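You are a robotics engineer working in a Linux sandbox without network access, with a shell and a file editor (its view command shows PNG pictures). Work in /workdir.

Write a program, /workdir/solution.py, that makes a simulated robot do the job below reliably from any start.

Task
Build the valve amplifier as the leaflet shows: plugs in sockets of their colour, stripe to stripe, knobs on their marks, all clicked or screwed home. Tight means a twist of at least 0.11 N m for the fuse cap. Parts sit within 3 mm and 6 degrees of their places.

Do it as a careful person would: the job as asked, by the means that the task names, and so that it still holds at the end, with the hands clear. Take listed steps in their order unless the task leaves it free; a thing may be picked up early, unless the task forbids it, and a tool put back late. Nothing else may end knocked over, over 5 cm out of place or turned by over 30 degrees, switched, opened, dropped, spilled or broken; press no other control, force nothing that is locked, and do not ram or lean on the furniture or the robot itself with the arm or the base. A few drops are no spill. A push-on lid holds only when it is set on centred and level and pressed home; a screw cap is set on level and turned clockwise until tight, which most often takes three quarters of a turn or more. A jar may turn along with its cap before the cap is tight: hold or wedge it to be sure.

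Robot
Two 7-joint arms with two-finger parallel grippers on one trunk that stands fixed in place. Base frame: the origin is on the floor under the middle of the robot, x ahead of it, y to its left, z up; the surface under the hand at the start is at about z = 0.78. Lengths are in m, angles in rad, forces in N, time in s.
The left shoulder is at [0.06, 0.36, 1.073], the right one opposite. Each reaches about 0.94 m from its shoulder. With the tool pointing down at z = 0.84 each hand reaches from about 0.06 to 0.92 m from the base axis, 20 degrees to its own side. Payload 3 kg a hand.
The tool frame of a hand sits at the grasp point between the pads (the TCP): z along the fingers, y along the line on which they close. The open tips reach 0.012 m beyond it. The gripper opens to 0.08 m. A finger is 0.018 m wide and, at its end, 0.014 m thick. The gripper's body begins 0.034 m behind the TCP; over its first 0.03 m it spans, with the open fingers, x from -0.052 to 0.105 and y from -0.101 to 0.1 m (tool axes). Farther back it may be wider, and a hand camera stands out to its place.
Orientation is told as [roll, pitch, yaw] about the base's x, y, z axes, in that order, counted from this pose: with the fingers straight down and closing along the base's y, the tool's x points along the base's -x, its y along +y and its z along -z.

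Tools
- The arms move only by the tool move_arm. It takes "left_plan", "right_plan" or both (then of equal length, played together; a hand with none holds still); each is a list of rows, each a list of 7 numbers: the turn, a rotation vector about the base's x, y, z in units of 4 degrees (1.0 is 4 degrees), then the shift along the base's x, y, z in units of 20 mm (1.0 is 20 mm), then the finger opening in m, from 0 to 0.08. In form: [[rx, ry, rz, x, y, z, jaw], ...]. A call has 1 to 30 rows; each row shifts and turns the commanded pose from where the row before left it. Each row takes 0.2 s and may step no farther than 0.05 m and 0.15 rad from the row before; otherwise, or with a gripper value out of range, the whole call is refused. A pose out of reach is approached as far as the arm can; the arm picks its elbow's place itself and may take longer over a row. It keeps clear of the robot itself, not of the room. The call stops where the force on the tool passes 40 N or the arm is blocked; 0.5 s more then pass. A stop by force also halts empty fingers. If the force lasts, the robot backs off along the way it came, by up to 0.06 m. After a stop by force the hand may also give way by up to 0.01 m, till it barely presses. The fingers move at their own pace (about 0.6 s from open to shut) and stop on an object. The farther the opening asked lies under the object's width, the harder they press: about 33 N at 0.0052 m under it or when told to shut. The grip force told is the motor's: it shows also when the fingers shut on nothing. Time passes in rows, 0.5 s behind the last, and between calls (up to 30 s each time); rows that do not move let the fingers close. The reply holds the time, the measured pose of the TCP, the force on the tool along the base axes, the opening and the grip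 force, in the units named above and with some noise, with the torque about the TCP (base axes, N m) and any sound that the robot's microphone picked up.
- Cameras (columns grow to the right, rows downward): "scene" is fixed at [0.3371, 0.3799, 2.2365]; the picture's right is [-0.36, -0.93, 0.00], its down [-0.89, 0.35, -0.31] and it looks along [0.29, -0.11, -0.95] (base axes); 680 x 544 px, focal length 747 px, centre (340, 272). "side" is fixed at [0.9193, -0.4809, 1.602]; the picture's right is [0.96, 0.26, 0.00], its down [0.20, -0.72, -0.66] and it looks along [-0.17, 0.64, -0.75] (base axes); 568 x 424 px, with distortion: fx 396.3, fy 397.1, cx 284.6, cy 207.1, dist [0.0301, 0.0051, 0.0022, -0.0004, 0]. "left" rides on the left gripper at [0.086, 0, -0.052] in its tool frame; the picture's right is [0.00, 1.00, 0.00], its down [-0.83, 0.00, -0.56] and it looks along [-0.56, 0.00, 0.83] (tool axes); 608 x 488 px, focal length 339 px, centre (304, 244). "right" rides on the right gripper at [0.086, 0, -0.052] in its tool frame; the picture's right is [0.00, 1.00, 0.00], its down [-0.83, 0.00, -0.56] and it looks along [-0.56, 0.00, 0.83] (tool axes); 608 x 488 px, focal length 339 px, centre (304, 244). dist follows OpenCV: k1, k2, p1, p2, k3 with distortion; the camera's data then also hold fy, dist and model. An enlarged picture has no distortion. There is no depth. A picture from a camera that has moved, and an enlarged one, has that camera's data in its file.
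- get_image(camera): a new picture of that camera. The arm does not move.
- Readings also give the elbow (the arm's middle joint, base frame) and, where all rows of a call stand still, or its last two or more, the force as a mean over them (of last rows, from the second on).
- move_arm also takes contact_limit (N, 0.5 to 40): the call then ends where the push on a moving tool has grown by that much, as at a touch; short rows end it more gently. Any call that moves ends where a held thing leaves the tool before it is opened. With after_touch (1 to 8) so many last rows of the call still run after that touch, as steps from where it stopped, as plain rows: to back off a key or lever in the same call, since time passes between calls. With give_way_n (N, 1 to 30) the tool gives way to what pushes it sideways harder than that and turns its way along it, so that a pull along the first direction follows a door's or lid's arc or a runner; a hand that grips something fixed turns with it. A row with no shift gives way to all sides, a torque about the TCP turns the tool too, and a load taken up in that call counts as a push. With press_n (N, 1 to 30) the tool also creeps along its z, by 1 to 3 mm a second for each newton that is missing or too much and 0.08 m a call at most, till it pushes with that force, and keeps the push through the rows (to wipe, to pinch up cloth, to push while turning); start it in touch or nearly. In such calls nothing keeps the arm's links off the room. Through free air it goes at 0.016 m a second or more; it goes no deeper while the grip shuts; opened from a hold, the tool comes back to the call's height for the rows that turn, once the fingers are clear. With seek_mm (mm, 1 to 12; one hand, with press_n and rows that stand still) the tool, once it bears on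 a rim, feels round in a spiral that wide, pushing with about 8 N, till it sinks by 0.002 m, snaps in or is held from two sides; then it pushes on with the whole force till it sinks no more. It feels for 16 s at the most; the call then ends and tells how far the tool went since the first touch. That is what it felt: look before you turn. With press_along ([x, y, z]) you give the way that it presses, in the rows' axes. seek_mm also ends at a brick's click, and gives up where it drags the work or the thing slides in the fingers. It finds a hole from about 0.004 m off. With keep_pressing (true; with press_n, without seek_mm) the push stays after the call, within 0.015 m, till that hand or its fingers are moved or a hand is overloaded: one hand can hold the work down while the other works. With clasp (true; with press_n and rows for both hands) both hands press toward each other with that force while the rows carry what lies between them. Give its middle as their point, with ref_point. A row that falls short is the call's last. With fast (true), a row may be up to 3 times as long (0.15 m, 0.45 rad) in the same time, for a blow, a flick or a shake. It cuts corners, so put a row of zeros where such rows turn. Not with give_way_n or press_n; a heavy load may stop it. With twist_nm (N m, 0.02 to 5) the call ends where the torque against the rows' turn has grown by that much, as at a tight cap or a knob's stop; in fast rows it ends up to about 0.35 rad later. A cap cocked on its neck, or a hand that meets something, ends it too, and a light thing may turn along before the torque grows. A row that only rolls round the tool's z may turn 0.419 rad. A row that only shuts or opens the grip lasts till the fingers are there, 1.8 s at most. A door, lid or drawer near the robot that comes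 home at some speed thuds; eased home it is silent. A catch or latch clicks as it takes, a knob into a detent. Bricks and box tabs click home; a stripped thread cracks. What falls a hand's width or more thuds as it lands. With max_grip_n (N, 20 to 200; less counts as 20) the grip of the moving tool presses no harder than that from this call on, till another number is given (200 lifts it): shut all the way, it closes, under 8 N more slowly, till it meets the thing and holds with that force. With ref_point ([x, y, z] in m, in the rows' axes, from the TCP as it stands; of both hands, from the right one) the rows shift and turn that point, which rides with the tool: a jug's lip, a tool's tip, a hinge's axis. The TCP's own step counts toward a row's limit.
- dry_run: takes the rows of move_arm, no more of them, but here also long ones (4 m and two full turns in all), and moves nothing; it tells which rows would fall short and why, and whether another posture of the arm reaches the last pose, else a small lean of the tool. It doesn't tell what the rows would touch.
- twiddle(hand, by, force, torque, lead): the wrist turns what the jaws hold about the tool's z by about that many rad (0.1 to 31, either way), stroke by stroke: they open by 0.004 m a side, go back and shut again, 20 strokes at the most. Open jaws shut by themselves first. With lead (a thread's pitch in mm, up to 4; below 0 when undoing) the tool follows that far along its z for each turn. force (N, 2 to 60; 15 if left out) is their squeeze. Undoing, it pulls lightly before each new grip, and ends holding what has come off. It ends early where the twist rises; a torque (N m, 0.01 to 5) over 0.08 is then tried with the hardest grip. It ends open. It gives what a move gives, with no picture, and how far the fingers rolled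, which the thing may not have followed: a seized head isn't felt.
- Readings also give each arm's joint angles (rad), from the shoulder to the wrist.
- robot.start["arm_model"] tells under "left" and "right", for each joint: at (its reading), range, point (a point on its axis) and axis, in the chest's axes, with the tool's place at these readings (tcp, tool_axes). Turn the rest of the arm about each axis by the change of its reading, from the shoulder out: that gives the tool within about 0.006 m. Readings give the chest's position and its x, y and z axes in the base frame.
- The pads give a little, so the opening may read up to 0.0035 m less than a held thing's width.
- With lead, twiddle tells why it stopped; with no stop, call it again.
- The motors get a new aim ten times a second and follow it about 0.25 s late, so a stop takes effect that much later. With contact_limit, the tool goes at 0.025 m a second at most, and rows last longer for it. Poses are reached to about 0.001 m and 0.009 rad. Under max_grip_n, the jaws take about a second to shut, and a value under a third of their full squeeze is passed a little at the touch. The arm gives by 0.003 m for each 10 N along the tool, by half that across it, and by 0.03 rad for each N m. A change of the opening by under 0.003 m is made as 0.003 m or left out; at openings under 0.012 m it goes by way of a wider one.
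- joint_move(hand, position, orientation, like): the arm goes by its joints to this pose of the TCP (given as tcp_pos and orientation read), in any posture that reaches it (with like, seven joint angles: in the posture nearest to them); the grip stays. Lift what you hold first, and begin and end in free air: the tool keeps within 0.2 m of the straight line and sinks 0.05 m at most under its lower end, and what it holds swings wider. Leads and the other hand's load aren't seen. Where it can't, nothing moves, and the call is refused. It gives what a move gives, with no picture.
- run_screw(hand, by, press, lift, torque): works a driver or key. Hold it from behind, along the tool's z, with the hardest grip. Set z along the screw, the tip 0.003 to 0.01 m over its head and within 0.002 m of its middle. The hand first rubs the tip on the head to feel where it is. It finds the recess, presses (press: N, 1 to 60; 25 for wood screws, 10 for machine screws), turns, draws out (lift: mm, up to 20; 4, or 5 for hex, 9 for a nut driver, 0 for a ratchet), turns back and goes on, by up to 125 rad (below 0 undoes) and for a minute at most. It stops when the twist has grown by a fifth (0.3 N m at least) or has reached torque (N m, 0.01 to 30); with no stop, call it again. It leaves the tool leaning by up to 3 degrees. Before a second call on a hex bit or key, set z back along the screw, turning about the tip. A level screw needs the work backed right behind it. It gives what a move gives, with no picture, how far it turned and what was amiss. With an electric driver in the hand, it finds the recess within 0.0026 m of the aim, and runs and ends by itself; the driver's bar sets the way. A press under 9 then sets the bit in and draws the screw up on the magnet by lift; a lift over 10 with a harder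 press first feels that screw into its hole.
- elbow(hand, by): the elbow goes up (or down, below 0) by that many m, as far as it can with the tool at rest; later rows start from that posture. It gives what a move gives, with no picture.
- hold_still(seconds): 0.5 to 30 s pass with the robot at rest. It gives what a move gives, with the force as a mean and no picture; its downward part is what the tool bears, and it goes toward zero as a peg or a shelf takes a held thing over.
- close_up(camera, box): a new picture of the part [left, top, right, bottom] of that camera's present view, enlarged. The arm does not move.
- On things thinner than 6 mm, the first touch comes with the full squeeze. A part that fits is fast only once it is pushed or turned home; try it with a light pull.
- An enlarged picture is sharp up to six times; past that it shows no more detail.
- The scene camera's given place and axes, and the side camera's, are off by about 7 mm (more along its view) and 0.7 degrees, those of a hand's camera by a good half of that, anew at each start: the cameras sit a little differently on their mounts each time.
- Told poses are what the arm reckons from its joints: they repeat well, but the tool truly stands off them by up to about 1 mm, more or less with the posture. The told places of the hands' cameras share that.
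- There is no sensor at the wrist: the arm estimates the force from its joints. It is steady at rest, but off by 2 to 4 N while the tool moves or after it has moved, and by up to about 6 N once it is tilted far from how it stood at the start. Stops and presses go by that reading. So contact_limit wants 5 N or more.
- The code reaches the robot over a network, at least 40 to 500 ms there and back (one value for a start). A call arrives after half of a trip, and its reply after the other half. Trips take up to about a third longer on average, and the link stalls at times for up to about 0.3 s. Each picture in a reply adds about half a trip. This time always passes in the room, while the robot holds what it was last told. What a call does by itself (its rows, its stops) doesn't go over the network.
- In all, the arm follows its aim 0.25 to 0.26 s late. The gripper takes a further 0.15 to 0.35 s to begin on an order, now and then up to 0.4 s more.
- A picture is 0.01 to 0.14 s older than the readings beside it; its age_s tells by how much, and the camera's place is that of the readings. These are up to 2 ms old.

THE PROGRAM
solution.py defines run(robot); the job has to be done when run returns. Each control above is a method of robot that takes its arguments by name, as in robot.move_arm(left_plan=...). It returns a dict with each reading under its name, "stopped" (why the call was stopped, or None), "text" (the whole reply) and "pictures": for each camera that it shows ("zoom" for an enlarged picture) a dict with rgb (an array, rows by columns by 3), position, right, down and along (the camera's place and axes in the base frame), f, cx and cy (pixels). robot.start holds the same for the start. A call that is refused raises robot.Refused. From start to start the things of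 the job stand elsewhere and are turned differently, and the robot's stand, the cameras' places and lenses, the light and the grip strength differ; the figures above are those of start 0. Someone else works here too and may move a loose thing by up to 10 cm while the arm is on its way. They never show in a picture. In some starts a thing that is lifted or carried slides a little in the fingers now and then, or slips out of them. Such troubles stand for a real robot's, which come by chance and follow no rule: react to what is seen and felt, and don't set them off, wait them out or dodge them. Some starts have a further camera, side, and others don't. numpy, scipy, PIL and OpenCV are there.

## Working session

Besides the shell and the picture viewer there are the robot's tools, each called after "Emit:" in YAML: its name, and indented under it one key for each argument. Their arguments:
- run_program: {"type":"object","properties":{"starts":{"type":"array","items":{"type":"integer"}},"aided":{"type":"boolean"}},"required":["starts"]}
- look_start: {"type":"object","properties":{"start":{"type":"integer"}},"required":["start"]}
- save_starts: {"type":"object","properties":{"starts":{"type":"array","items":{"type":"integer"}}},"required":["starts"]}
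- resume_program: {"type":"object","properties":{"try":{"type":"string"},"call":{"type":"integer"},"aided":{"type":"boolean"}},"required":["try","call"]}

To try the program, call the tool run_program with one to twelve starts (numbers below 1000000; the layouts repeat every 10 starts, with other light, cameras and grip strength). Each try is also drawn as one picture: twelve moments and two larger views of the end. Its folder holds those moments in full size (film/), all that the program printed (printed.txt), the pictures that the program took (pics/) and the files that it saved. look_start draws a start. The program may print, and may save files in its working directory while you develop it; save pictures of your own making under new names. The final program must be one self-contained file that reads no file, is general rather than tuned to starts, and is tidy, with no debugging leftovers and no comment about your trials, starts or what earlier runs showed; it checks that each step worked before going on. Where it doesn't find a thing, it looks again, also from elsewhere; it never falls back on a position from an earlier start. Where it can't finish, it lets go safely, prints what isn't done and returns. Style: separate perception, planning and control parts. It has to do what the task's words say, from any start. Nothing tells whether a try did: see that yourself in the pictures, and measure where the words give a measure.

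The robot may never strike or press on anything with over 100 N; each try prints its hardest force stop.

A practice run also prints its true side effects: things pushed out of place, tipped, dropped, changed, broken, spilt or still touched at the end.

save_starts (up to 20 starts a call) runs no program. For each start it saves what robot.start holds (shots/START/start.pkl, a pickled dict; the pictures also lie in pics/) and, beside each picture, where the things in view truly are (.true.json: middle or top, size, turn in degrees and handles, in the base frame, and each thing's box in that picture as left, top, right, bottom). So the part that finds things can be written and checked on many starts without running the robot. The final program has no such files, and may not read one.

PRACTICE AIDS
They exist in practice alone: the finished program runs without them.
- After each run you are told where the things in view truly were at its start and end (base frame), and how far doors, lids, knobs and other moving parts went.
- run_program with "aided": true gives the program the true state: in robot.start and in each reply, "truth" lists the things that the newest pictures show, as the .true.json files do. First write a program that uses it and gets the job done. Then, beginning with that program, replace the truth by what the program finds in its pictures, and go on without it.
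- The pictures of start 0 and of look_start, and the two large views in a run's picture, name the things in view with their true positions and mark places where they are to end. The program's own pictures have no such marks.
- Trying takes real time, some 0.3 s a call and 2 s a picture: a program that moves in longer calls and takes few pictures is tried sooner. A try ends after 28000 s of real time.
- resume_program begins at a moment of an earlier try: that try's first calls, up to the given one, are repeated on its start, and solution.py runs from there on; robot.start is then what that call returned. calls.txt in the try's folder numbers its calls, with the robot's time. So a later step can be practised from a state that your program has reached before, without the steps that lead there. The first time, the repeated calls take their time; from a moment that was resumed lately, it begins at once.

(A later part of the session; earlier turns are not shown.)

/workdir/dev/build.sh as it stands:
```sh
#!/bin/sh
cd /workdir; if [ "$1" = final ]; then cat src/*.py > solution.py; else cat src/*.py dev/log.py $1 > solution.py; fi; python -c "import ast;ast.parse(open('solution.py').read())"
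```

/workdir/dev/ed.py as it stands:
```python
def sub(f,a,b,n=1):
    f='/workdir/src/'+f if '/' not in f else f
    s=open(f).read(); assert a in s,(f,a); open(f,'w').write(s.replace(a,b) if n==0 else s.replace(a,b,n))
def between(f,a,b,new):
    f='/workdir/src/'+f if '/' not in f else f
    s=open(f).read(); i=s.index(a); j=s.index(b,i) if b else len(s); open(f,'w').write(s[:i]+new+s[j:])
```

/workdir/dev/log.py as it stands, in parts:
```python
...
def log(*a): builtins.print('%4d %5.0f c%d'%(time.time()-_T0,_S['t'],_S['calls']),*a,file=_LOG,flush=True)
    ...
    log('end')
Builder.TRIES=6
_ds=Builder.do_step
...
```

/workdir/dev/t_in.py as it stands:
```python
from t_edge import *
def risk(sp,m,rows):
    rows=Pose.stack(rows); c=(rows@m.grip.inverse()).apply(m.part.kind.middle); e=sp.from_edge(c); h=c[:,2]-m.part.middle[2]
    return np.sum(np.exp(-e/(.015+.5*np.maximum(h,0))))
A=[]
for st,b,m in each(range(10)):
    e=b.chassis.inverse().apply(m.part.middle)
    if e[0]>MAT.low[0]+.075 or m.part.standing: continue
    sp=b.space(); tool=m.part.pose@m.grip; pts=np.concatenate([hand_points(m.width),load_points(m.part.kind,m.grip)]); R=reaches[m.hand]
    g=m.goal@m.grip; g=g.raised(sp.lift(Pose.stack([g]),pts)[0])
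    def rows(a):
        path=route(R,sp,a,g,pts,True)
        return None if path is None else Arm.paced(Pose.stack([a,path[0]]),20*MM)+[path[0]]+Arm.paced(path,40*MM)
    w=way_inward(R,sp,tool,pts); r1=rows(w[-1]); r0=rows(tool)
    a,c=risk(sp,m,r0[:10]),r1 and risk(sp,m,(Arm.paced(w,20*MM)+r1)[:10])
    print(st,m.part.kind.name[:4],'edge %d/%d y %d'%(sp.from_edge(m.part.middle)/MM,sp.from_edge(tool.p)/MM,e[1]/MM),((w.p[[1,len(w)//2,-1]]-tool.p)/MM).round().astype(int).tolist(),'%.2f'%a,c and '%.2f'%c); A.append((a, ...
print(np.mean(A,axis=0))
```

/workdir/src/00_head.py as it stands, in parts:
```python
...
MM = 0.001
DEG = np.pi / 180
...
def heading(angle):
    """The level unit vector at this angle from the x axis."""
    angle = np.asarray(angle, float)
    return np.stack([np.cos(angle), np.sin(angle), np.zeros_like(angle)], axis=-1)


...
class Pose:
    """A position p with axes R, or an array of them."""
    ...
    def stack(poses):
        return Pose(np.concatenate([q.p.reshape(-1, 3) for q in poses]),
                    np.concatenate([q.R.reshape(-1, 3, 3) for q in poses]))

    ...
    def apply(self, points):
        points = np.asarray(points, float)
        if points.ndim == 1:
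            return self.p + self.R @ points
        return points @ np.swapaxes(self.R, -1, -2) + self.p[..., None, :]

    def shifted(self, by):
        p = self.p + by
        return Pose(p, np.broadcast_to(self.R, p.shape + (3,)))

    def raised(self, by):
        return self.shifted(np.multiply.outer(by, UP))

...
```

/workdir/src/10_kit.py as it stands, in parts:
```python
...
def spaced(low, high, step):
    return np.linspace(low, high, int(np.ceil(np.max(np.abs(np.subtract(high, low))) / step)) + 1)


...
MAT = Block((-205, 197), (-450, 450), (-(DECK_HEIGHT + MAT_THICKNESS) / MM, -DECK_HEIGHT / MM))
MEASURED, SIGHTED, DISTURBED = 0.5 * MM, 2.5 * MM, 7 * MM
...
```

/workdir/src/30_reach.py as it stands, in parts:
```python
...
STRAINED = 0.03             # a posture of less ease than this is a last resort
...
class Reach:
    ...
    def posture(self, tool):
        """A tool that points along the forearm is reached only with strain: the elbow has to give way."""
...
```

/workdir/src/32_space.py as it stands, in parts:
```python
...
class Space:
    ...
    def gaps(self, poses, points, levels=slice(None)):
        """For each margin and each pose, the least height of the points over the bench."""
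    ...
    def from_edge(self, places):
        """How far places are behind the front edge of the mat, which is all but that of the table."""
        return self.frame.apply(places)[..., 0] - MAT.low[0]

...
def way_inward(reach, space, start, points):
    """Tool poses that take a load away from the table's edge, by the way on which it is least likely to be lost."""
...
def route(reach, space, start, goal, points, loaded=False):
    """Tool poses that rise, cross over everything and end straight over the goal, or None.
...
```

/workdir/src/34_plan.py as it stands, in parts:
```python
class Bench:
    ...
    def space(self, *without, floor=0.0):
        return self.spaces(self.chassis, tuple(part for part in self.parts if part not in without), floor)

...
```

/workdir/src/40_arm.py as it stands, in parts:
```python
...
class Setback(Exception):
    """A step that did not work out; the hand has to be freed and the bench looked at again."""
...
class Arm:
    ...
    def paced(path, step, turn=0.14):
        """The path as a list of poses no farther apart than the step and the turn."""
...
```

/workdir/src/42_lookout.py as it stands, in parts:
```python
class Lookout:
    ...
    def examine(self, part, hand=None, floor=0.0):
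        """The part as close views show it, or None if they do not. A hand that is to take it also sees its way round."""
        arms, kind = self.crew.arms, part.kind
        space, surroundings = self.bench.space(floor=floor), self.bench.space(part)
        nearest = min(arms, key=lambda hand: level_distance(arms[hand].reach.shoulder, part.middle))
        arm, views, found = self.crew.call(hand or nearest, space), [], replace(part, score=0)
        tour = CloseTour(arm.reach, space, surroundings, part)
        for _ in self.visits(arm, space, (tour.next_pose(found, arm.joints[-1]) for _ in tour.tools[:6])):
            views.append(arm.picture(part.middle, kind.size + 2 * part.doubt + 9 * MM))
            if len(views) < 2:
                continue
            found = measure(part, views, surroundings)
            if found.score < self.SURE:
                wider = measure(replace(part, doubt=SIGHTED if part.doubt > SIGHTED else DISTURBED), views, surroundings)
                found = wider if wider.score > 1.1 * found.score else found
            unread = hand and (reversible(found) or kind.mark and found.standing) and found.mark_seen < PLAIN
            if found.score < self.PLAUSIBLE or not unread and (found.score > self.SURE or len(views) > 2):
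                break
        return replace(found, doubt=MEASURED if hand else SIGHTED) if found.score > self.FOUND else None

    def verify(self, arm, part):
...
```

```bash
cd /workdir/dev && python - <<'E'
from ed import *
f='32_space.py'
between(f,'def way_inward(','def route(','''def way_inward(reach, space, start, points):
    """Tool poses that take a load away from the table's edge, by the way on which it is least likely to be lost."""
    best, least = Pose.stack([start]), np.inf
    depth = 0.11 - space.from_edge(start.p)
    for turn in np.arange(-60, 61, 15) * DEG if depth > 30 * MM else ():
        line = start.shifted(spaced(0, heading(turn - space.frame.yaw) * depth / np.cos(turn), 3 * MM))
        needed = np.maximum(10 * MM - space.gaps(line, points, slice(2, 3))[0], 0)
        heights = np.maximum.accumulate(needed)[3:]     # it rises a little ahead of each obstacle
        path = Pose.stack([start, line[:-3].raised(heights)])
        risk = np.mean(np.linspace(1, 0, len(heights)) ** 2 * (heights + 15 * MM)) / np.cos(turn)
        if risk < least and reach.posture(path).ease.min() > STRAINED:
            best, least = path, risk
    return best


''')
between('40_arm.py','''        path = route(self.reach, space, self.aim, goal''','''        sink = self''','''        lead = way_inward(self.reach, space, self.aim, self.points) if self.load else Pose.stack([self.aim])
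        for lead in (lead, lead[:1]):
            if path := route(self.reach, space, lead[-1], goal, self.points, bool(self.load)):
                break
        else:
            raise Setback(f"the {self.hand} arm finds no way")
        rise = self.paced(Pose.stack([lead, path[0]]), 20 * MM)
''')
E
sed -i 's/(Arm.paced(w,20\*MM)+r1)/(Arm.paced(Pose.stack([w,w[-1]]),20*MM)+r1)/' t_in.py; ulimit -v 1700000; export OMP_NUM_THREADS=1; timeout 500 python t_in.py | tail -4; cat ../src/26_search.py ../src/28_measure.py
```

```text
9 powe edge 27/2 y 467 [[0, 0, 15], [48, 0, 43], [98, 0, 43]] 2.20 1.26
9 powe edge 11/-2 y 218 [[0, 0, 12], [50, 13, 40], [104, 28, 66]] 2.82 1.63
9 driv edge 45/25 y 51 [[0, 0, 16], [38, 0, 56], [75, 0, 114]] 3.39 2.02
[2.4438 1.3995]
# ---- Searching the bench for parts by their colours ----------------------------------

LATTICE = np.array([2, 2, 4]) * MM


def probes(kind, pose):
    """For each of a part's materials, lattice points that should show it and others round them that should not."""
    reach = np.ceil((kind.size + 10 * MM) / LATTICE).astype(int)
    cells = grid(*[np.arange(-n, n + 1) for n in reach])
    points = (cells + np.rint(pose.apply(kind.middle) / LATTICE)) * LATTICE
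    points = np.random.default_rng(0).permutation(points)
    local = pose.inverse().apply(points)
    for material, solid in looks_of(kind, pose):
        inside = points[solid.holds(local, 0 if solid.hollow else -2 * MM)]
        half = max(3 * MM, pose.axis[2] * (solid.top - solid.bottom) / 2)
        level = abs(points[:, 2] - pose.apply(UP * (solid.bottom + solid.top) / 2)[2]) < half
        around = solid.holds(local[level], 8 * MM) & ~solid.holds(local[level], 3 * MM)
        yield material, inside[:40], points[level][around][:40]


def lying_pose(kind, yaw):
    """A part on its side, with its middle over the origin."""
    return Pose(kind.width / 2 * UP, rot_z(yaw) @ rot_y(np.pi / 2)) @ Pose(-kind.middle)


def resting_poses(kind, on_deck):
    """Ways in which a part may rest with its middle over the origin, which is on the deck or else on the mat."""
    floors = (0.0,) if on_deck else (0.0, -MAT_THICKNESS)
    if kind is RING:
        return [Pose()]
    if kind is COVER:
        return [Pose(z * UP, rot_z(yaw)) for z in floors for yaw in np.arange(0, 180, 10) * DEG]
    standing = [Pose(z * UP) for z in ((RING_HEIGHT,) if kind.plug else floors)]
    yaws = np.arange(0, 360, 10) if kind.plug else np.arange(0, 180, 15) if kind is SHIELD else []
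    return standing + [lying_pose(kind, yaw * DEG).raised(z) for z in floors for yaw in yaws]


@cache
def templates(kind, standing, on_deck):
    poses = [pose for pose in resting_poses(kind, on_deck) if Part(kind, pose).standing == standing]
    return [(pose, list(probes(kind, pose))) for pose in poses]


class ColourField:
    """How well, by all the views together, each lattice point over the bench shows each material."""

    def __init__(self, views, chassis, parts, on_deck):
        self.frame, self.on_deck = chassis.raised(0 if on_deck else MAT.top), on_deck
        self.low, high = np.array([(-0.19, -0.25), (0.18, 0.25)] if on_deck else [(-0.30, -0.76), (0.28, 0.76)])
        self.shape = np.rint((high - self.low) / LATTICE[:2]).astype(int)
        known = [(shape, chassis @ Pose(place)) for shape, place in CHASSIS_SOLIDS if not on_deck or shape is not CHASSIS_BODY]
        known += [(part.kind.shape, part.pose) for part in parts]
        self.views = [(view, 1 - (view.fingers | view.covered(known, 1 * MM))) for view in views]
        self.coverages, self.images, self.layers = {}, {}, {}

    def _gather(self, images, level):
        total = np.zeros(self.shape, np.float32)
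        corner = self.frame.apply([*self.low, level * LATTICE[2]])
        for (view, _), image in zip(self.views, images):
            lens = np.array([[view.focal, 0, view.centre[0]], [0, view.focal, view.centre[1]], [0, 0, 1]])
            plane = np.column_stack([self.frame.R[:, [1, 0]] * LATTICE[0], corner - view.camera.p])
            total += cv2.warpPerspective(image, lens @ view.camera.R.T @ plane, tuple(self.shape[::-1]),
                                         flags=cv2.INTER_LINEAR | cv2.WARP_INVERSE_MAP)
        return total

    def _layer(self, material, level):
        if level not in self.coverages:
            self.coverages[level] = self._gather([255 * free for _, free in self.views], level) + 50
        if (material, level) not in self.layers:
            self.layers[material, level] = self._gather(self.images[material], level) / self.coverages[level]
        return self.layers[material, level]

    def _mean(self, material, points, border):
        total = np.zeros(self.shape - 2 * border, np.float32)
        for i, j, level in np.rint(points / LATTICE).astype(int) + [border, border, 0]:
            total += self._layer(material, level)[i:i + total.shape[0], j:j + total.shape[1]]
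        return total / len(points)

    def candidates(self, kind, standing, count):
        """The poses at which the colours suit this kind of part best."""
        self.images = {material: [view.likeness(material) * free for view, free in self.views] for material, _ in kind.looks}
        self.layers = {}
        border = int((kind.size + 12 * MM) / LATTICE[0]) + 1
        best = np.zeros(self.shape - 2 * border, np.float32)
        which = np.zeros(best.shape, int)
        options = templates(kind, standing, self.on_deck)
        for index, (_, groups) in enumerate(options):
            score = colour_merit([[self._mean(material, some, border) for some in both] for material, *both in groups], 0.7)
            which[score > best] = index
            best = np.maximum(best, score)
        peaks = np.argwhere((best == ndimage.maximum_filter(best, 13)) & (best > 0.12))
        return [self.frame @ options[which[i, j]][0].shifted([*self.low, 0] + LATTICE * [i + border, j + border, 0])
                for i, j in sorted(peaks, key=lambda peak: -best[tuple(peak)])[:count]]


def best_views(views, kind, pose, count, space=None):
    """The views that show a part best, from sides that differ."""
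    points = pose.apply(kind.shape.hull[::3])
    shares = {view: view.shows(points, space).mean() for view in views}
    directions = {view: unit(view.camera.p - pose.p) for view in views if shares[view] > 0.35}

    def worth(view):
        novelty = min([0.5] + [np.linalg.norm(directions[view] - directions[other]) for other in chosen])
        return shares[view] * (novelty + 0.1) * np.sqrt(directions[view][2]) / (view.pixel_size(pose.p) + 1 * MM)

    chosen = []
    while len(chosen) < min(count, len(directions)):
        chosen.append(max((view for view in directions if view not in chosen), key=worth))
    return chosen


def overlap(a, b):
    """Whether two parts claim the same room."""
    def inside(one, other):
        core = one.kind.middle + np.multiply.outer([0.3, 0.7], one.kind.shape.hull - one.kind.middle).reshape(-1, 3)
        return other.kind.shape.holds((other.pose.inverse() @ one.pose).apply(core)).mean()

    if {a.kind.plug, b.kind.plug} == {True, False} and RING in (a.kind, b.kind):
        return False
    return max(inside(a, b), inside(b, a)) > 0.2


def find_parts(views, chassis, wanted, earlier, known, space, on_deck):
    """What may be parts of the wanted kinds and numbers besides those known, the likeliest first."""
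    colours, found = ColourField(views, chassis, known, on_deck), []
    for part in earlier:
        some = best_views(views, part.kind, part.pose, 4, space)
        if some:
            found.append(fit_part(part.kind, part.pose, some, freedom(2 * MM, 1 * MM, 0.02, 0.04), space))
    for kind, count in wanted.items():
        for standing in (True, False) if count else ():
            for pose in colours.candidates(kind, standing, count + 3):
                flat = looks_of(kind, pose)[0][1].hollow
                spread = freedom(2.5 * MM if flat else 7 * MM, 1.5 * MM if standing else 5 * MM, 0.04 if standing else 0.1, 0.15)
                some = best_views(views, kind, pose, 4, space)
                options = lookalikes(kind, pose, rough=True)
                if on_deck and not standing and kind in (RECTIFIER, POWER, DRIVER):     # the deck has the colour of glass
                    options = [pose.turned(turn * DEG * UP, pose.apply(9 * MM * UP)) for turn in range(0, 360, 20)]
                if len(some) >= 2:
                    found.append(fit_likeliest(kind, options, some, spread, space))
    return sorted(found, key=credit, reverse=True)


def credit(part):
    """A small part also fits into a corner of a large one, and any pale patch is like a lying shield."""
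    return part.score * (0.5 if part.kind.size < 18 * MM or part.kind is SHIELD and not part.standing else 1)


# ---- Measuring a part whose place is roughly known -----------------------------------

def squareness(part, eyes):
    """Up to 1, how squarely each eye faces a part's stripe, or else one of its ends."""
    toward = part.pose.inverse().apply(eyes) - part.kind.middle
    return -unit(toward * [1, 1, 0])[..., 0] if part.kind.plug else np.minimum(1.7 * abs(unit(toward)[..., 2]), 1)


def with_mark(part, views, space=None):
    """The part, turned so that its stripe or pointer is where the clearest view shows it."""
    best, most = part, 0
    for view in views:
        turn, contrast = read_mark(part.kind, part.pose, view, space)
        turned = replace(part, pose=part.pose @ Pose(R=rot_z(turn)))
        seen = squareness(turned, view.camera.p) if contrast > 0.6 else GLIMPSED
        if contrast > 0.3 and seen * min(contrast, 1) > most:
            best, most = replace(turned, mark_seen=seen), seen * min(contrast, 1)
    return best


def rechecked(part, view, space=None):
    """A part whose mark is known, with that mark read again if the view faces it."""
    legible = part.kind.mark and part.standing and part.marked and squareness(part, view.camera.p) > LEGIBLE
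    again = with_mark(replace(part, mark_seen=0), [view] if legible else [], space)
    return again if again.marked else part


def reversible(part):
    """Whether a part looks much the same end for end."""
    return part.kind in (COVER, SHIELD, FUSE_CAP) or part.kind is CAPACITOR and not part.standing


def right_way_up(part, views, space):
    """A reversible part, turned end for end if the views that face its ends say so."""
    reverse = end_for_end(part.pose, CAN if part.kind is CAPACITOR else part.kind.shape)
    evidence = sum(sign * top_likeness(part.kind, pose, view, space)
                   for sign, pose in ((1, part.pose), (-1, reverse))
                   for view in views if unit(view.camera.p - part.middle) @ pose.axis > 0.45)
    return replace(part, pose=reverse if evidence < -0.3 else part.pose, mark_seen=min(abs(evidence), 1))


def settled(part, views, space):
    """A part that stands nearly upright, set flat on what is under it if the views allow that."""
    kind = part.kind
    upright = part.pose.turned(swing(part.pose.axis, UP), part.middle)
    drop = upright.p[2] - space.support(kind, upright.p)
    options = [(upright.raised(-drop), 0, 0.88)] * bool(abs(drop) < 7 * MM) + [(upright, 1 * MM, 0.96)]
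    for pose, vertical, share in options:
        flat = fit_part(kind, pose, views, freedom(1 * MM, vertical, 0, 0.03), space)
        if flat.score > share * part.score:
            return flat
    return part


def measure(part, views, space):
    """The part as several close views show it."""
    kind, doubt = part.kind, max(part.doubt, SIGHTED)
    spread = freedom(doubt, 2 * MM, 0.04 if part.standing and doubt == SIGHTED else 15 * doubt, 25 * doubt)
    found = fit_likeliest(kind, lookalikes(kind, part.pose, doubt > SIGHTED), views, spread, space)
    if kind in (COVER, KNOB, JEWEL, FUSE_CAP):
        spread = freedom(2 * MM, 2 * MM, *((0.03, 0.03) if kind is COVER else (0.05, 0.25)))
        tumbled = fit_likeliest(kind, tumbles(kind, found.pose), views, spread, space)
        found = tumbled if tumbled.score > 1.06 * found.score else found
    found = settled(found, views, space) if found.pose.lean < 5 * DEG else found
    if reversible(found):
        return right_way_up(found, views, space)
    if kind.plug and found.standing:
        seen_side = np.sum([unit(found.pose.inverse().apply(view.camera.p)) for view in views], axis=0)
        found = replace(found, pose=found.pose @ Pose(R=rot_z(bearing(seen_side))))    # a stripe not seen is at the back
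    return with_mark(found, views, space) if kind.mark and found.standing else found


def coincide(found, part):
    """Whether a part was found at its pose, well within what the task allows."""
    offset, symmetry = part.pose.inverse() @ found.pose, part.kind.symmetry
    turn_known = part.standing and (found.marked or not part.kind.mark)
    askew = abs(wrap(symmetry * offset.yaw)) / max(symmetry, 1) if turn_known else 0
    return np.linalg.norm(found.middle - part.middle) < 2.8 * MM and max(offset.lean, askew) < 4.5 * DEG


def confirms(view, part, space):
    """Whether a view agrees that a part is at its pose, or at least shows too little of that place to deny it."""
    edges, _ = part.kind.shape.outline(part.pose.inverse().apply(view.camera.p), 3 * MM)
    if view.shows(part.pose.apply(edges), space).mean() < 0.3:
        return True
    pose, outline = fit_outline(part.kind, part.pose, [view], freedom(1 * MM, 0.3 * MM, 0.005, 0.02), space)
    colour = max(colour_score(part.kind, pose, [view], space), 0.15)    # a glossy face may mirror a light
    fitted = replace(part, pose=pose)
    found = rechecked(fitted, view, space)
    unread = part.seat is not None and part.kind.mark and found is fitted
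    return np.sqrt(outline * colour) > 0.25 and not unread and coincide(found, part)


def measure_held(part, view):
    """A part in the hand as that hand's camera shows it. It can only slide and swivel between the pads."""
    def spread(slide, swivel):
        turns = view.tool.R * [0.01, swivel, 0.01]
        shifts = np.cross(turns.T, part.middle - view.tool.apply(PAD_AHEAD * UP)).T
        return np.block([[view.tool.R * [slide, 0.3 * MM, slide], shifts], [np.zeros((3, 3)), turns]])

    firm, slid = (fit_part(part.kind, part.pose, [view], spread(*doubts)) for doubts in ((0.8 * MM, 0.02), (5 * MM, 0.15)))
    found = slid if slid.score > 1.15 * firm.score else firm
    return rechecked(replace(found, mark_seen=part.mark_seen), view)
```

```bash
cd /workdir/dev && python - <<'E'
from ed import *
sub('42_lookout.py','''        return replace(found, doubt=MEASURED if hand else SIGHTED) if found.score > self.FOUND else None
''','''        over_table = (space.frame @ found.pose).apply(kind.shape.hull)[:, 2].min() > MAT.bottom - 7 * MM
        return replace(found, doubt=MEASURED if hand else SIGHTED) if found.score > self.FOUND and over_table else None
''')
sub('/workdir/dev/log.py','Builder.TRIES=6','Builder.TRIES=8')
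E
cd ..; dev/build.sh
```

```text
(no output)
```

Emit:
run_program:
  starts: [50,51,55,56,57]
  aided: true

```text
start 50: the program ran to its end; ended at 2234 s after 1041 calls; force stops 0; side effects: none; picture: runs/028_start50/film.png
truly, at the start (base frame, m): transformer cover middle [0.924, -0.095, 0.814], turned 167.0 degrees; transformer cover middle [0.764, -0.13, 0.814], turned -18.0 degrees; transformer cover middle [0.893, 0.197, 0.814], turned -174.0 degrees; valve shield middle [0.768, -0.056, 0.816], turned 98.0 degrees; valve shield middle [0.579, 0.119, 0.816], turned -125.0 degrees; power valve middle [0.562, 0.277, 0.803], turned 46.0 degrees; power valve middle [0.561, 0.332, 0.803], turned -156.0 degrees; power valve middle [0.65, 0.591, 0.803], turned -21.0 degrees; power valve middle [0.808, 0.582, 0.803], turned 170.0 degrees; rectifier valve middle [0.788, 0.465, 0.809], turned 169.0 degrees; driver valve middle [0.716, 0.567, 0.803], turned 174.0 degrees; driver valve middle [0.555, 0.591, 0.803], turned 108.0 degrees; capacitor can middle [0.655, 0.402, 0.804], turned -139.0 degrees; capacitor can middle [0.537, 0.44, 0.803], turned 73.0 degrees; control knob middle [0.658, -0.016, 0.797], turned 75.0 degrees; control knob middle [0.657, -0.112, 0.797], turned -130.0 degrees
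truly, at the end (base frame, m): transformer cover middle [0.807, 0.322, 0.86], turned -90.0 degrees; transformer cover middle [0.807, 0.058, 0.86], turned -90.0 degrees; transformer cover middle [0.806, 0.191, 0.86], turned 90.0 degrees; valve shield middle [0.666, 0.287, 0.862], turned 142.0 degrees; valve shield middle [0.666, 0.093, 0.862], turned 15.0 degrees; power valve middle [0.734, 0.325, 0.887], turned -89.0 degrees; power valve middle [0.735, 0.055, 0.887], turned -89.0 degrees; power valve middle [0.735, 0.118, 0.887], turned -88.0 degrees; power valve middle [0.735, 0.262, 0.887], turned -92.0 degrees; rectifier valve middle [0.735, 0.19, 0.887], turned -91.0 degrees; driver valve middle [0.667, 0.288, 0.871], turned -91.0 degrees; driver valve middle [0.667, 0.092, 0.871], turned -90.0 degrees; capacitor can middle [0.806, 0.126, 0.876], turned -88.0 degrees; capacitor can middle [0.806, 0.254, 0.876], turned -91.0 degrees; control knob middle [0.66, 0.235, 0.844], turned -90.0 degrees; control knob middle [0.66, 0.145, 0.844], turned -89.0 degrees
Setback: a valve shield is not where it was.
The amplifier is built.

start 51: the program ran to its end; ended at 2397 s after 1088 calls; force stops 0; side effects: none; picture: runs/028_start51/film.png
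truly, at the start (base frame, m): transformer cover middle [0.832, -0.11, 0.814], turned -83.0 degrees; transformer cover middle [0.819, -0.263, 0.814], turned -1.0 degrees; transformer cover middle [0.857, 0.382, 0.814], turned 19.0 degrees; valve shield middle [0.732, -0.11, 0.816], turned -90.0 degrees; valve shield middle [0.549, -0.23, 0.816], turned -167.0 degrees; power valve middle [0.591, 0.179, 0.803], turned -20.0 degrees; power valve middle [0.707, 0.678, 0.795], turned -96.0 degrees; power valve middle [0.841, 0.645, 0.795], turned -151.0 degrees; power valve middle [0.582, 0.298, 0.803], turned -19.0 degrees; rectifier valve middle [0.752, 0.385, 0.842], turned -72.0 degrees; driver valve middle [0.809, 0.49, 0.803], turned 34.0 degrees; driver valve middle [0.572, 0.472, 0.803], turned -78.0 degrees; capacitor can middle [0.726, 0.349, 0.803], turned 68.0 degrees; capacitor can middle [0.531, 0.532, 0.803], turned 129.0 degrees; control knob middle [0.661, -0.114, 0.797], turned 54.0 degrees; control knob middle [0.771, -0.065, 0.797], turned -5.0 degrees
truly, at the end (base frame, m): transformer cover middle [0.807, 0.14, 0.86], turned 90.0 degrees; transformer cover middle [0.805, 0.009, 0.86], turned -90.0 degrees; transformer cover middle [0.806, 0.272, 0.86], turned -90.0 degrees; valve shield middle [0.667, 0.239, 0.862], turned 172.0 degrees; valve shield middle [0.667, 0.042, 0.862], turned -82.0 degrees; power valve middle [0.735, 0.212, 0.887], turned -90.0 degrees; power valve middle [0.735, 0.275, 0.887], turned -91.0 degrees; power valve middle [0.735, 0.005, 0.887], turned -88.0 degrees; power valve middle [0.735, 0.068, 0.887], turned -88.0 degrees; rectifier valve middle [0.735, 0.14, 0.887], turned -91.0 degrees; driver valve middle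 [0.667, 0.042, 0.871], turned -90.0 degrees; driver valve middle [0.667, 0.238, 0.871], turned -89.0 degrees; capacitor can middle [0.806, 0.076, 0.876], turned -89.0 degrees; capacitor can middle [0.806, 0.204, 0.876], turned -91.0 degrees; control knob middle [0.66, 0.095, 0.844], turned -89.0 degrees; control knob middle [0.66, 0.14, 0.844], turned -90.0 degrees
Setback: a transformer cover is not where it was.
Setback: the valve shield has turned in the fingers.
The amplifier is built.

start 55: the program ran to its end; ended at 2282 s after 1181 calls; force stops 0; side effects: none; picture: runs/028_start55/film.png
truly, at the start (base frame, m): transformer cover middle [0.9, -0.272, 0.814], turned -80.0 degrees; transformer cover middle [0.573, -0.129, 0.814], turned -2.0 degrees; transformer cover middle [0.9, 0.09, 0.814], turned 68.0 degrees; valve shield middle [0.732, -0.26, 0.816], turned -90.0 degrees; valve shield middle [0.856, -0.435, 0.816], turned 100.0 degrees; power valve middle [0.542, 0.266, 0.803], turned 7.0 degrees; power valve middle [0.873, 0.302, 0.803], turned -13.0 degrees; power valve middle [0.625, 0.336, 0.803], turned 81.0 degrees; power valve middle [0.63, 0.404, 0.803], turned 14.0 degrees; rectifier valve middle [0.752, 0.235, 0.842], turned -72.0 degrees; driver valve middle [0.575, 0.109, 0.803], turned 91.0 degrees; driver valve middle [0.72, 0.436, 0.802], turned 141.0 degrees; capacitor can middle [0.62, 0.206, 0.804], turned -69.0 degrees; capacitor can middle [0.825, 0.396, 0.804], turned 167.0 degrees; control knob middle [0.783, -0.284, 0.797], turned 34.0 degrees; control knob middle [0.657, -0.312, 0.797], turned -130.0 degrees
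truly, at the end (base frame, m): transformer cover middle [0.807, -0.009, 0.86], turned -90.0 degrees; transformer cover middle [0.807, -0.141, 0.86], turned -90.0 degrees; transformer cover middle [0.807, 0.122, 0.86], turned -90.0 degrees; valve shield middle [0.667, 0.088, 0.862], turned 150.0 degrees; valve shield middle [0.666, -0.107, 0.862], turned 149.0 degrees; power valve middle [0.735, 0.062, 0.887], turned -90.0 degrees; power valve middle [0.735, 0.125, 0.887], turned -90.0 degrees; power valve middle [0.734, -0.145, 0.887], turned -91.0 degrees; power valve middle [0.735, -0.082, 0.887], turned -89.0 degrees; rectifier valve middle [0.734, -0.01, 0.887], turned -91.0 degrees; driver valve middle [0.667, -0.108, 0.871], turned -90.0 degrees; driver valve middle [0.667, 0.088, 0.871], turned -91.0 degrees; capacitor can middle [0.806, -0.074, 0.876], turned -91.0 degrees; capacitor can middle [0.806, 0.054, 0.876], turned -90.0 degrees; control knob middle [0.66, -0.055, 0.844], turned -89.0 degrees; control knob middle [0.66, -0.01, 0.844], turned -90.0 degrees
Setback: the transformer cover could not be reached.
Setback: the valve shield does not go in.
Setback: the valve shield has turned in the fingers.
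The amplifier is built.

start 56: the program ran to its end; ended at 2259 s after 1124 calls; force stops 0; side effects: none; picture: runs/028_start56/film.png
truly, at the start (base frame, m): transformer cover middle [0.807, -0.159, 0.814], turned -24.0 degrees; transformer cover middle [0.592, -0.229, 0.814], turned -8.0 degrees; transformer cover middle [0.833, 0.352, 0.814], turned 122.0 degrees; valve shield middle [0.728, -0.191, 0.816], turned 96.0 degrees; valve shield middle [0.819, -0.27, 0.816], turned 151.0 degrees; power valve middle [0.525, 0.635, 0.795], turned -62.0 degrees; power valve middle [0.58, 0.081, 0.803], turned -23.0 degrees; power valve middle [0.795, 0.525, 0.803], turned -62.0 degrees; power valve middle [0.822, 0.467, 0.803], turned 106.0 degrees; rectifier valve middle [0.682, 0.295, 0.807], turned 87.0 degrees; driver valve middle [0.545, 0.383, 0.803], turned 137.0 degrees; driver valve middle [0.684, 0.51, 0.803], turned 49.0 degrees; capacitor can middle [0.635, 0.392, 0.804], turned 174.0 degrees; capacitor can middle [0.551, 0.315, 0.803], turned -103.0 degrees; control knob middle [0.657, -0.15, 0.797], turned -60.0 degrees; control knob middle [0.657, -0.212, 0.797], turned -130.0 degrees
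truly, at the end (base frame, m): transformer cover middle [0.806, -0.042, 0.86], turned -90.0 degrees; transformer cover middle [0.807, 0.09, 0.86], turned 90.0 degrees; transformer cover middle [0.807, 0.222, 0.86], turned 90.0 degrees; valve shield middle [0.665, 0.187, 0.862], turned -63.0 degrees; valve shield middle [0.666, -0.007, 0.862], turned 100.0 degrees; power valve middle [0.735, 0.225, 0.887], turned -90.0 degrees; power valve middle [0.735, 0.162, 0.887], turned -91.0 degrees; power valve middle [0.735, -0.045, 0.887], turned -89.0 degrees; power valve middle [0.735, 0.018, 0.887], turned -89.0 degrees; rectifier valve middle [0.735, 0.09, 0.887], turned -90.0 degrees; driver valve middle [0.667, 0.188, 0.871], turned -90.0 degrees; driver valve middle [0.666, -0.008, 0.871], turned -90.0 degrees; capacitor can middle [0.806, 0.154, 0.876], turned -91.0 degrees; capacitor can middle [0.806, 0.026, 0.876], turned -89.0 degrees; control knob middle [0.66, 0.09, 0.844], turned -91.0 degrees; control knob middle [0.66, 0.135, 0.844], turned -90.0 degrees
The amplifier is built.

start 57: the program ran to its end; ended at 2501 s after 1223 calls; force stops 1, the hardest at 40 N; side effects: none; picture: runs/028_start57/film.png
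truly, at the start (base frame, m): transformer cover middle [0.928, -0.22, 0.814], turned -171.0 degrees; transformer cover middle [0.8, -0.27, 0.814], turned -85.0 degrees; transformer cover middle [0.951, 0.213, 0.814], turned -14.0 degrees; valve shield middle [0.82, -0.196, 0.816], turned 59.0 degrees; valve shield middle [0.599, -0.356, 0.816], turned -91.0 degrees; power valve middle [0.799, 0.392, 0.803], turned -115.0 degrees; power valve middle [0.641, 0.002, 0.803], turned -22.0 degrees; power valve middle [0.637, 0.485, 0.803], turned 176.0 degrees; power valve middle [0.644, 0.402, 0.814], turned 62.0 degrees; rectifier valve middle [0.802, 0.285, 0.842], turned -72.0 degrees; driver valve middle [0.752, 0.566, 0.795], turned 44.0 degrees; driver valve middle [0.631, 0.214, 0.803], turned -97.0 degrees; capacitor can middle [0.769, 0.301, 0.803], turned 0.0 degrees; capacitor can middle [0.589, 0.376, 0.803], turned -15.0 degrees; control knob middle [0.715, -0.176, 0.797], turned -171.0 degrees; control knob middle [0.707, -0.262, 0.797], turned -130.0 degrees
truly, at the end (base frame, m): transformer cover middle [0.857, 0.171, 0.86], turned 90.0 degrees; transformer cover middle [0.856, -0.092, 0.86], turned -90.0 degrees; transformer cover middle [0.857, 0.04, 0.86], turned 90.0 degrees; valve shield middle [0.716, 0.139, 0.862], turned 40.0 degrees; valve shield middle [0.716, -0.058, 0.862], turned 90.0 degrees; power valve middle [0.785, -0.095, 0.887], turned -90.0 degrees; power valve middle [0.785, 0.112, 0.887], turned -89.0 degrees; power valve middle [0.785, 0.175, 0.887], turned -89.0 degrees; power valve middle [0.784, -0.032, 0.887], turned -90.0 degrees; rectifier valve middle [0.785, 0.04, 0.887], turned -91.0 degrees; driver valve middle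 [0.717, -0.058, 0.871], turned -90.0 degrees; driver valve middle [0.717, 0.138, 0.871], turned -91.0 degrees; capacitor can middle [0.856, 0.104, 0.876], turned -90.0 degrees; capacitor can middle [0.856, -0.024, 0.876], turned -89.0 degrees; control knob middle [0.71, -0.005, 0.844], turned -89.0 degrees; control knob middle [0.71, 0.04, 0.844], turned -90.0 degrees
Setback: the left arm was stopped on its way.
Setback: a power valve is not where it was.
Setback: the left arm was stopped on its way.
Setback: the left arm was stopped on its way.
The amplifier is built.
```

```bash
cd /workdir && for s in 55 51; do echo == $s; grep -B9 -A1 -E "could not be reached|does not go in|has turned" runs/028_start$s/log.txt | cut -c1-190; done; echo == 57; grep -B2 "was stopped" runs/028_start57/log.txt | cut -c1-150
```

```text
== 55
 225   213 c116   taken 0.054 0.057 29.0
 230   217 c118   held #10 s0.72/0.72 d [ 0.  -0.1 -0.2] [-0.2  0.  -0.2] M ERR [ 0.2  0.2 -0.6] lean 0/0 yaw 0.0 prior ERR [ 0.2  0.3 -0.4] lean 0/0 yaw 0.3
 237   223 c121   lower True [ 0.9  0.2 -0.8] [-0.   0.  -0.1] [-2.7 -0.2 -1.2] 0.054
 241   227 c125   SEATED #11 True d0.7/0.0 s0.69 M transformer cover ERR [-0.8 -0.8  0.1] lean 0/0 yaw 0.0
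 243   227 c125 plan 2s transformer cover [0.871 0.096 0.811] left -> mat tilt 25/20 cost 6.7 grip [ -0. -13.  54.]
 260   252 c134 examine #12 3 OK from s0.37 transformer cover [0.869 0.092 0.814] s0.36 M 1.00 
 262   252 c134 plan 2s transformer cover [0.869 0.094 0.814] left -> mat tilt 25/25 cost 6.2 grip [ 0. 13. 49.]
 267   261 c136   confirm #13 True d2.2/-0.2 s0.28 M transformer cover 
 270   266 c138   lower True [-0.6 -0.8 10.7] [-0.4 -0.4 -0.2] [-0.8  0.5  3.4] 0.0652
 270   266 c138 >>> Setback: the transformer cover could not be reached.
 344   335 c184 search #14 20 81 21s
--
1500  1314 c739   lower True [ 0.3 -0.7  3.2] [-0.1 -0.2 -0.1] [-2.3 -0.5 -0.5] 0.0371
1507  1317 c741   held #106 s0.13/0.13 d [ 0.1  0.1 -0.2] [-0.  -0.3 -0. ] M ERR [-2.3 -0.2  2.8] lean 1/1 prior ERR [-2.3 -0.2  2.9] lean 0/1
1518  1323 c744   lower True [ 0.6  0.2 32.4] [ 0.3  0.1 -0.1] [-2.2 -0.7 -0.4] 0.0371
1523  1326 c746   held #107 s0.17/0.16 d [ 0.  -0.1 -0. ] [0.  0.1 0. ] M ERR [-2.1  0.7  2.5] lean 0/2 prior ERR [-2.2  0.7  2.5] lean 0/2
1537  1332 c750   lower True [ 0.7  0.2 32.7] [-0.2 -0.3 -0.1] [-1.7 -0.3 -0.3] 0.0371
1542  1334 c752   held #108 s0.21/0.16 d [-0.2 -0.   0.2] [-0.1  0.   0. ] M ERR [-2.   0.6  2.5] lean 0/2 prior ERR [-1.8  0.5  2.4] lean 0/2
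1554  1340 c755   lower True [ 1.2 -0.4 32.2] [-0.2  0.1 -0. ] [-0.7  0.5 -0.4] 0.0371
1567  1347 c758   held #109 s0.26/0.42 d [ 0.1  0.9 -1.5] [-1.  -0.2  0. ] M ERR [ 0.2 -1.5  1.4] lean 0/1 prior ERR [ 0.2 -2.8  2.9] lean 1/1
1574  1351 c761   lower True [ 0.5 -0.8  1.5] [-0.   0.1  0.2] [-1.7 -0.8 -0.6] 0.0371
1579  1355 c764 >>> Setback: the valve shield does not go in.
1643  1414 c807 search #110 20 36 4s
--
1688  1458 c827   held #115 s0.20/0.16 d [-0.8 -0.1  0.1] [-0.1  0.8  0. ] M ERR [-2.5 -0.1  2.8] lean 1/3 prior ERR [-2.1 -0.   2.7] lean 0/3
1696  1464 c830   lower True [-0.1  0.5 31.8] [ 0.  -0.1  0.1] [-2.4 -0.9 -0.5] 0.0385
1700  1466 c832   held #116 s0.30/0.32 d [-0.1 -0.   0.4] [ 0. -0.  0.] M ERR [-2.5 -0.7  3.4] lean 0/2 prior ERR [-2.3 -0.6  3. ] lean 0/2
1710  1472 c835   lower True [-0.6  0.1 32.5] [ 0.  -0.2  0.1] [-2.6 -1.3 -0.6] 0.0385
1714  1474 c837   held #117 s0.24/0.13 d [-0.5 -0.1  0.6] [-0.1  0.3  0. ] M ERR [-2.1 -0.9  2.6] lean 0/2 prior ERR [-1.8 -0.8  2. ] lean 0/2
1721  1480 c840   lower True [ 0.7  0.4 33.5] [-0.   0.1  0.1] [-1.4  0.1 -0.6] 0.0385
1725  1482 c842   held #118 s0.27/0.16 d [ 0.1  0.1 -0.5] [ 0.1 -0.2 -0. ] M ERR [-2.6 -0.7  2.8] lean 0/2 prior ERR [-2.6 -0.8  3.3] lean 0/2
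1730  1487 c844   held #119 s0.25/0.45 d [ 0.3  1.  -1.9] [-1.4  0.1  0. ] M ERR [ 0.3 -1.3  1.4] lean 1/2 prior ERR [-0.1 -2.9  3.3] lean 1/2
1735  1490 c847   lower True [-0.   0.1  1.4] [ 0.2  0.1 -0. ] [-1.8 -1.  -0.2] 0.0385
1738  1494 c850 >>> Setback: the valve shield has turned in the fingers.
1785  1545 c893 search #120 20 34 4s
== 51
1616  1457 c716 plan 1s valve shield [ 0.732 -0.109  0.816] left -> 1 tilt 15/15 cost 1.2 grip [-0.  1. 49.]
1622  1464 c718   confirm #104 True d1.0/-0.0 s0.51 M valve shield ERR [ 0.1  0.7 -0.4] lean 0/0
1626  1468 c720   lower False [-0.2  0.  -0.8] [-0.3  0.  -0. ] [-1.   1.5  0.7] 0.0561
1627  1469 c721   taken 0.0381 0.038 40.4
1637  1475 c723   held #105 s0.12/0.12 d [ 0.4 -0.1  0.8] [-0.1 -0.3  0. ] M ERR [ 0.8  0.8 -0. ] lean 0/0 prior ERR [ 0.5  0.9 -0.8] lean 0/0
1648  1481 c726   lower True [ 0.2  0.4 29.4] [ 0.4 -0.1 -0.2] [-0.8 -0.9 -1.1] 0.0381
1652  1484 c728   held #106 s0.12/0.19 d [ 6.9  0.1 -3.4] [  0.1 -10.7   0. ] M ERR [ 2.6  0.3 -3.5] lean 11/0 prior ERR [0.9 0.3 0.4] lean 0/0
1661  1489 c730   held #107 s0.11/0.10 d [-0.3  0.4 -0.3] [0.6 0.6 0.1] M ERR [-0.6  2.3 -3.7] lean 12/0 prior ERR [-0.6  2.2 -3.3] lean 11/0
1667  1494 c732   lower True [-0.3  1.  -3.6] [-0.2  0.  -0. ] [-1.2  1.4  0.6] 0.0378
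1671  1498 c735 >>> Setback: the valve shield has turned in the fingers.
1737  1570 c781 search #108 20 33 4s
== 57
 272   267 c134   taken 0.054 0.057 35.1
 277   271 c135    ! move_arm stopped in row 15 (left hand): the held thing left the tool; the commanded pose is now the measured one
 277   271 c135 >>> Setback: the left arm was stopped on its way.
--
1276  1191 c615   taken 0.0294 0.029 34.8
1278  1192 c616    ! move_arm stopped in row 4 (left hand): the held thing left the tool; the commanded pose is now the measured one
1278  1192 c616 >>> Setback: the left arm was stopped on its way.
--
1534  1413 c739   taken 0.0288 0.029 35.3
1537  1415 c740    ! move_arm stopped in row 5 (left hand): the held thing left the tool; the commanded pose is now the measured one
1537  1415 c740 >>> Setback: the left arm was stopped on its way.
```

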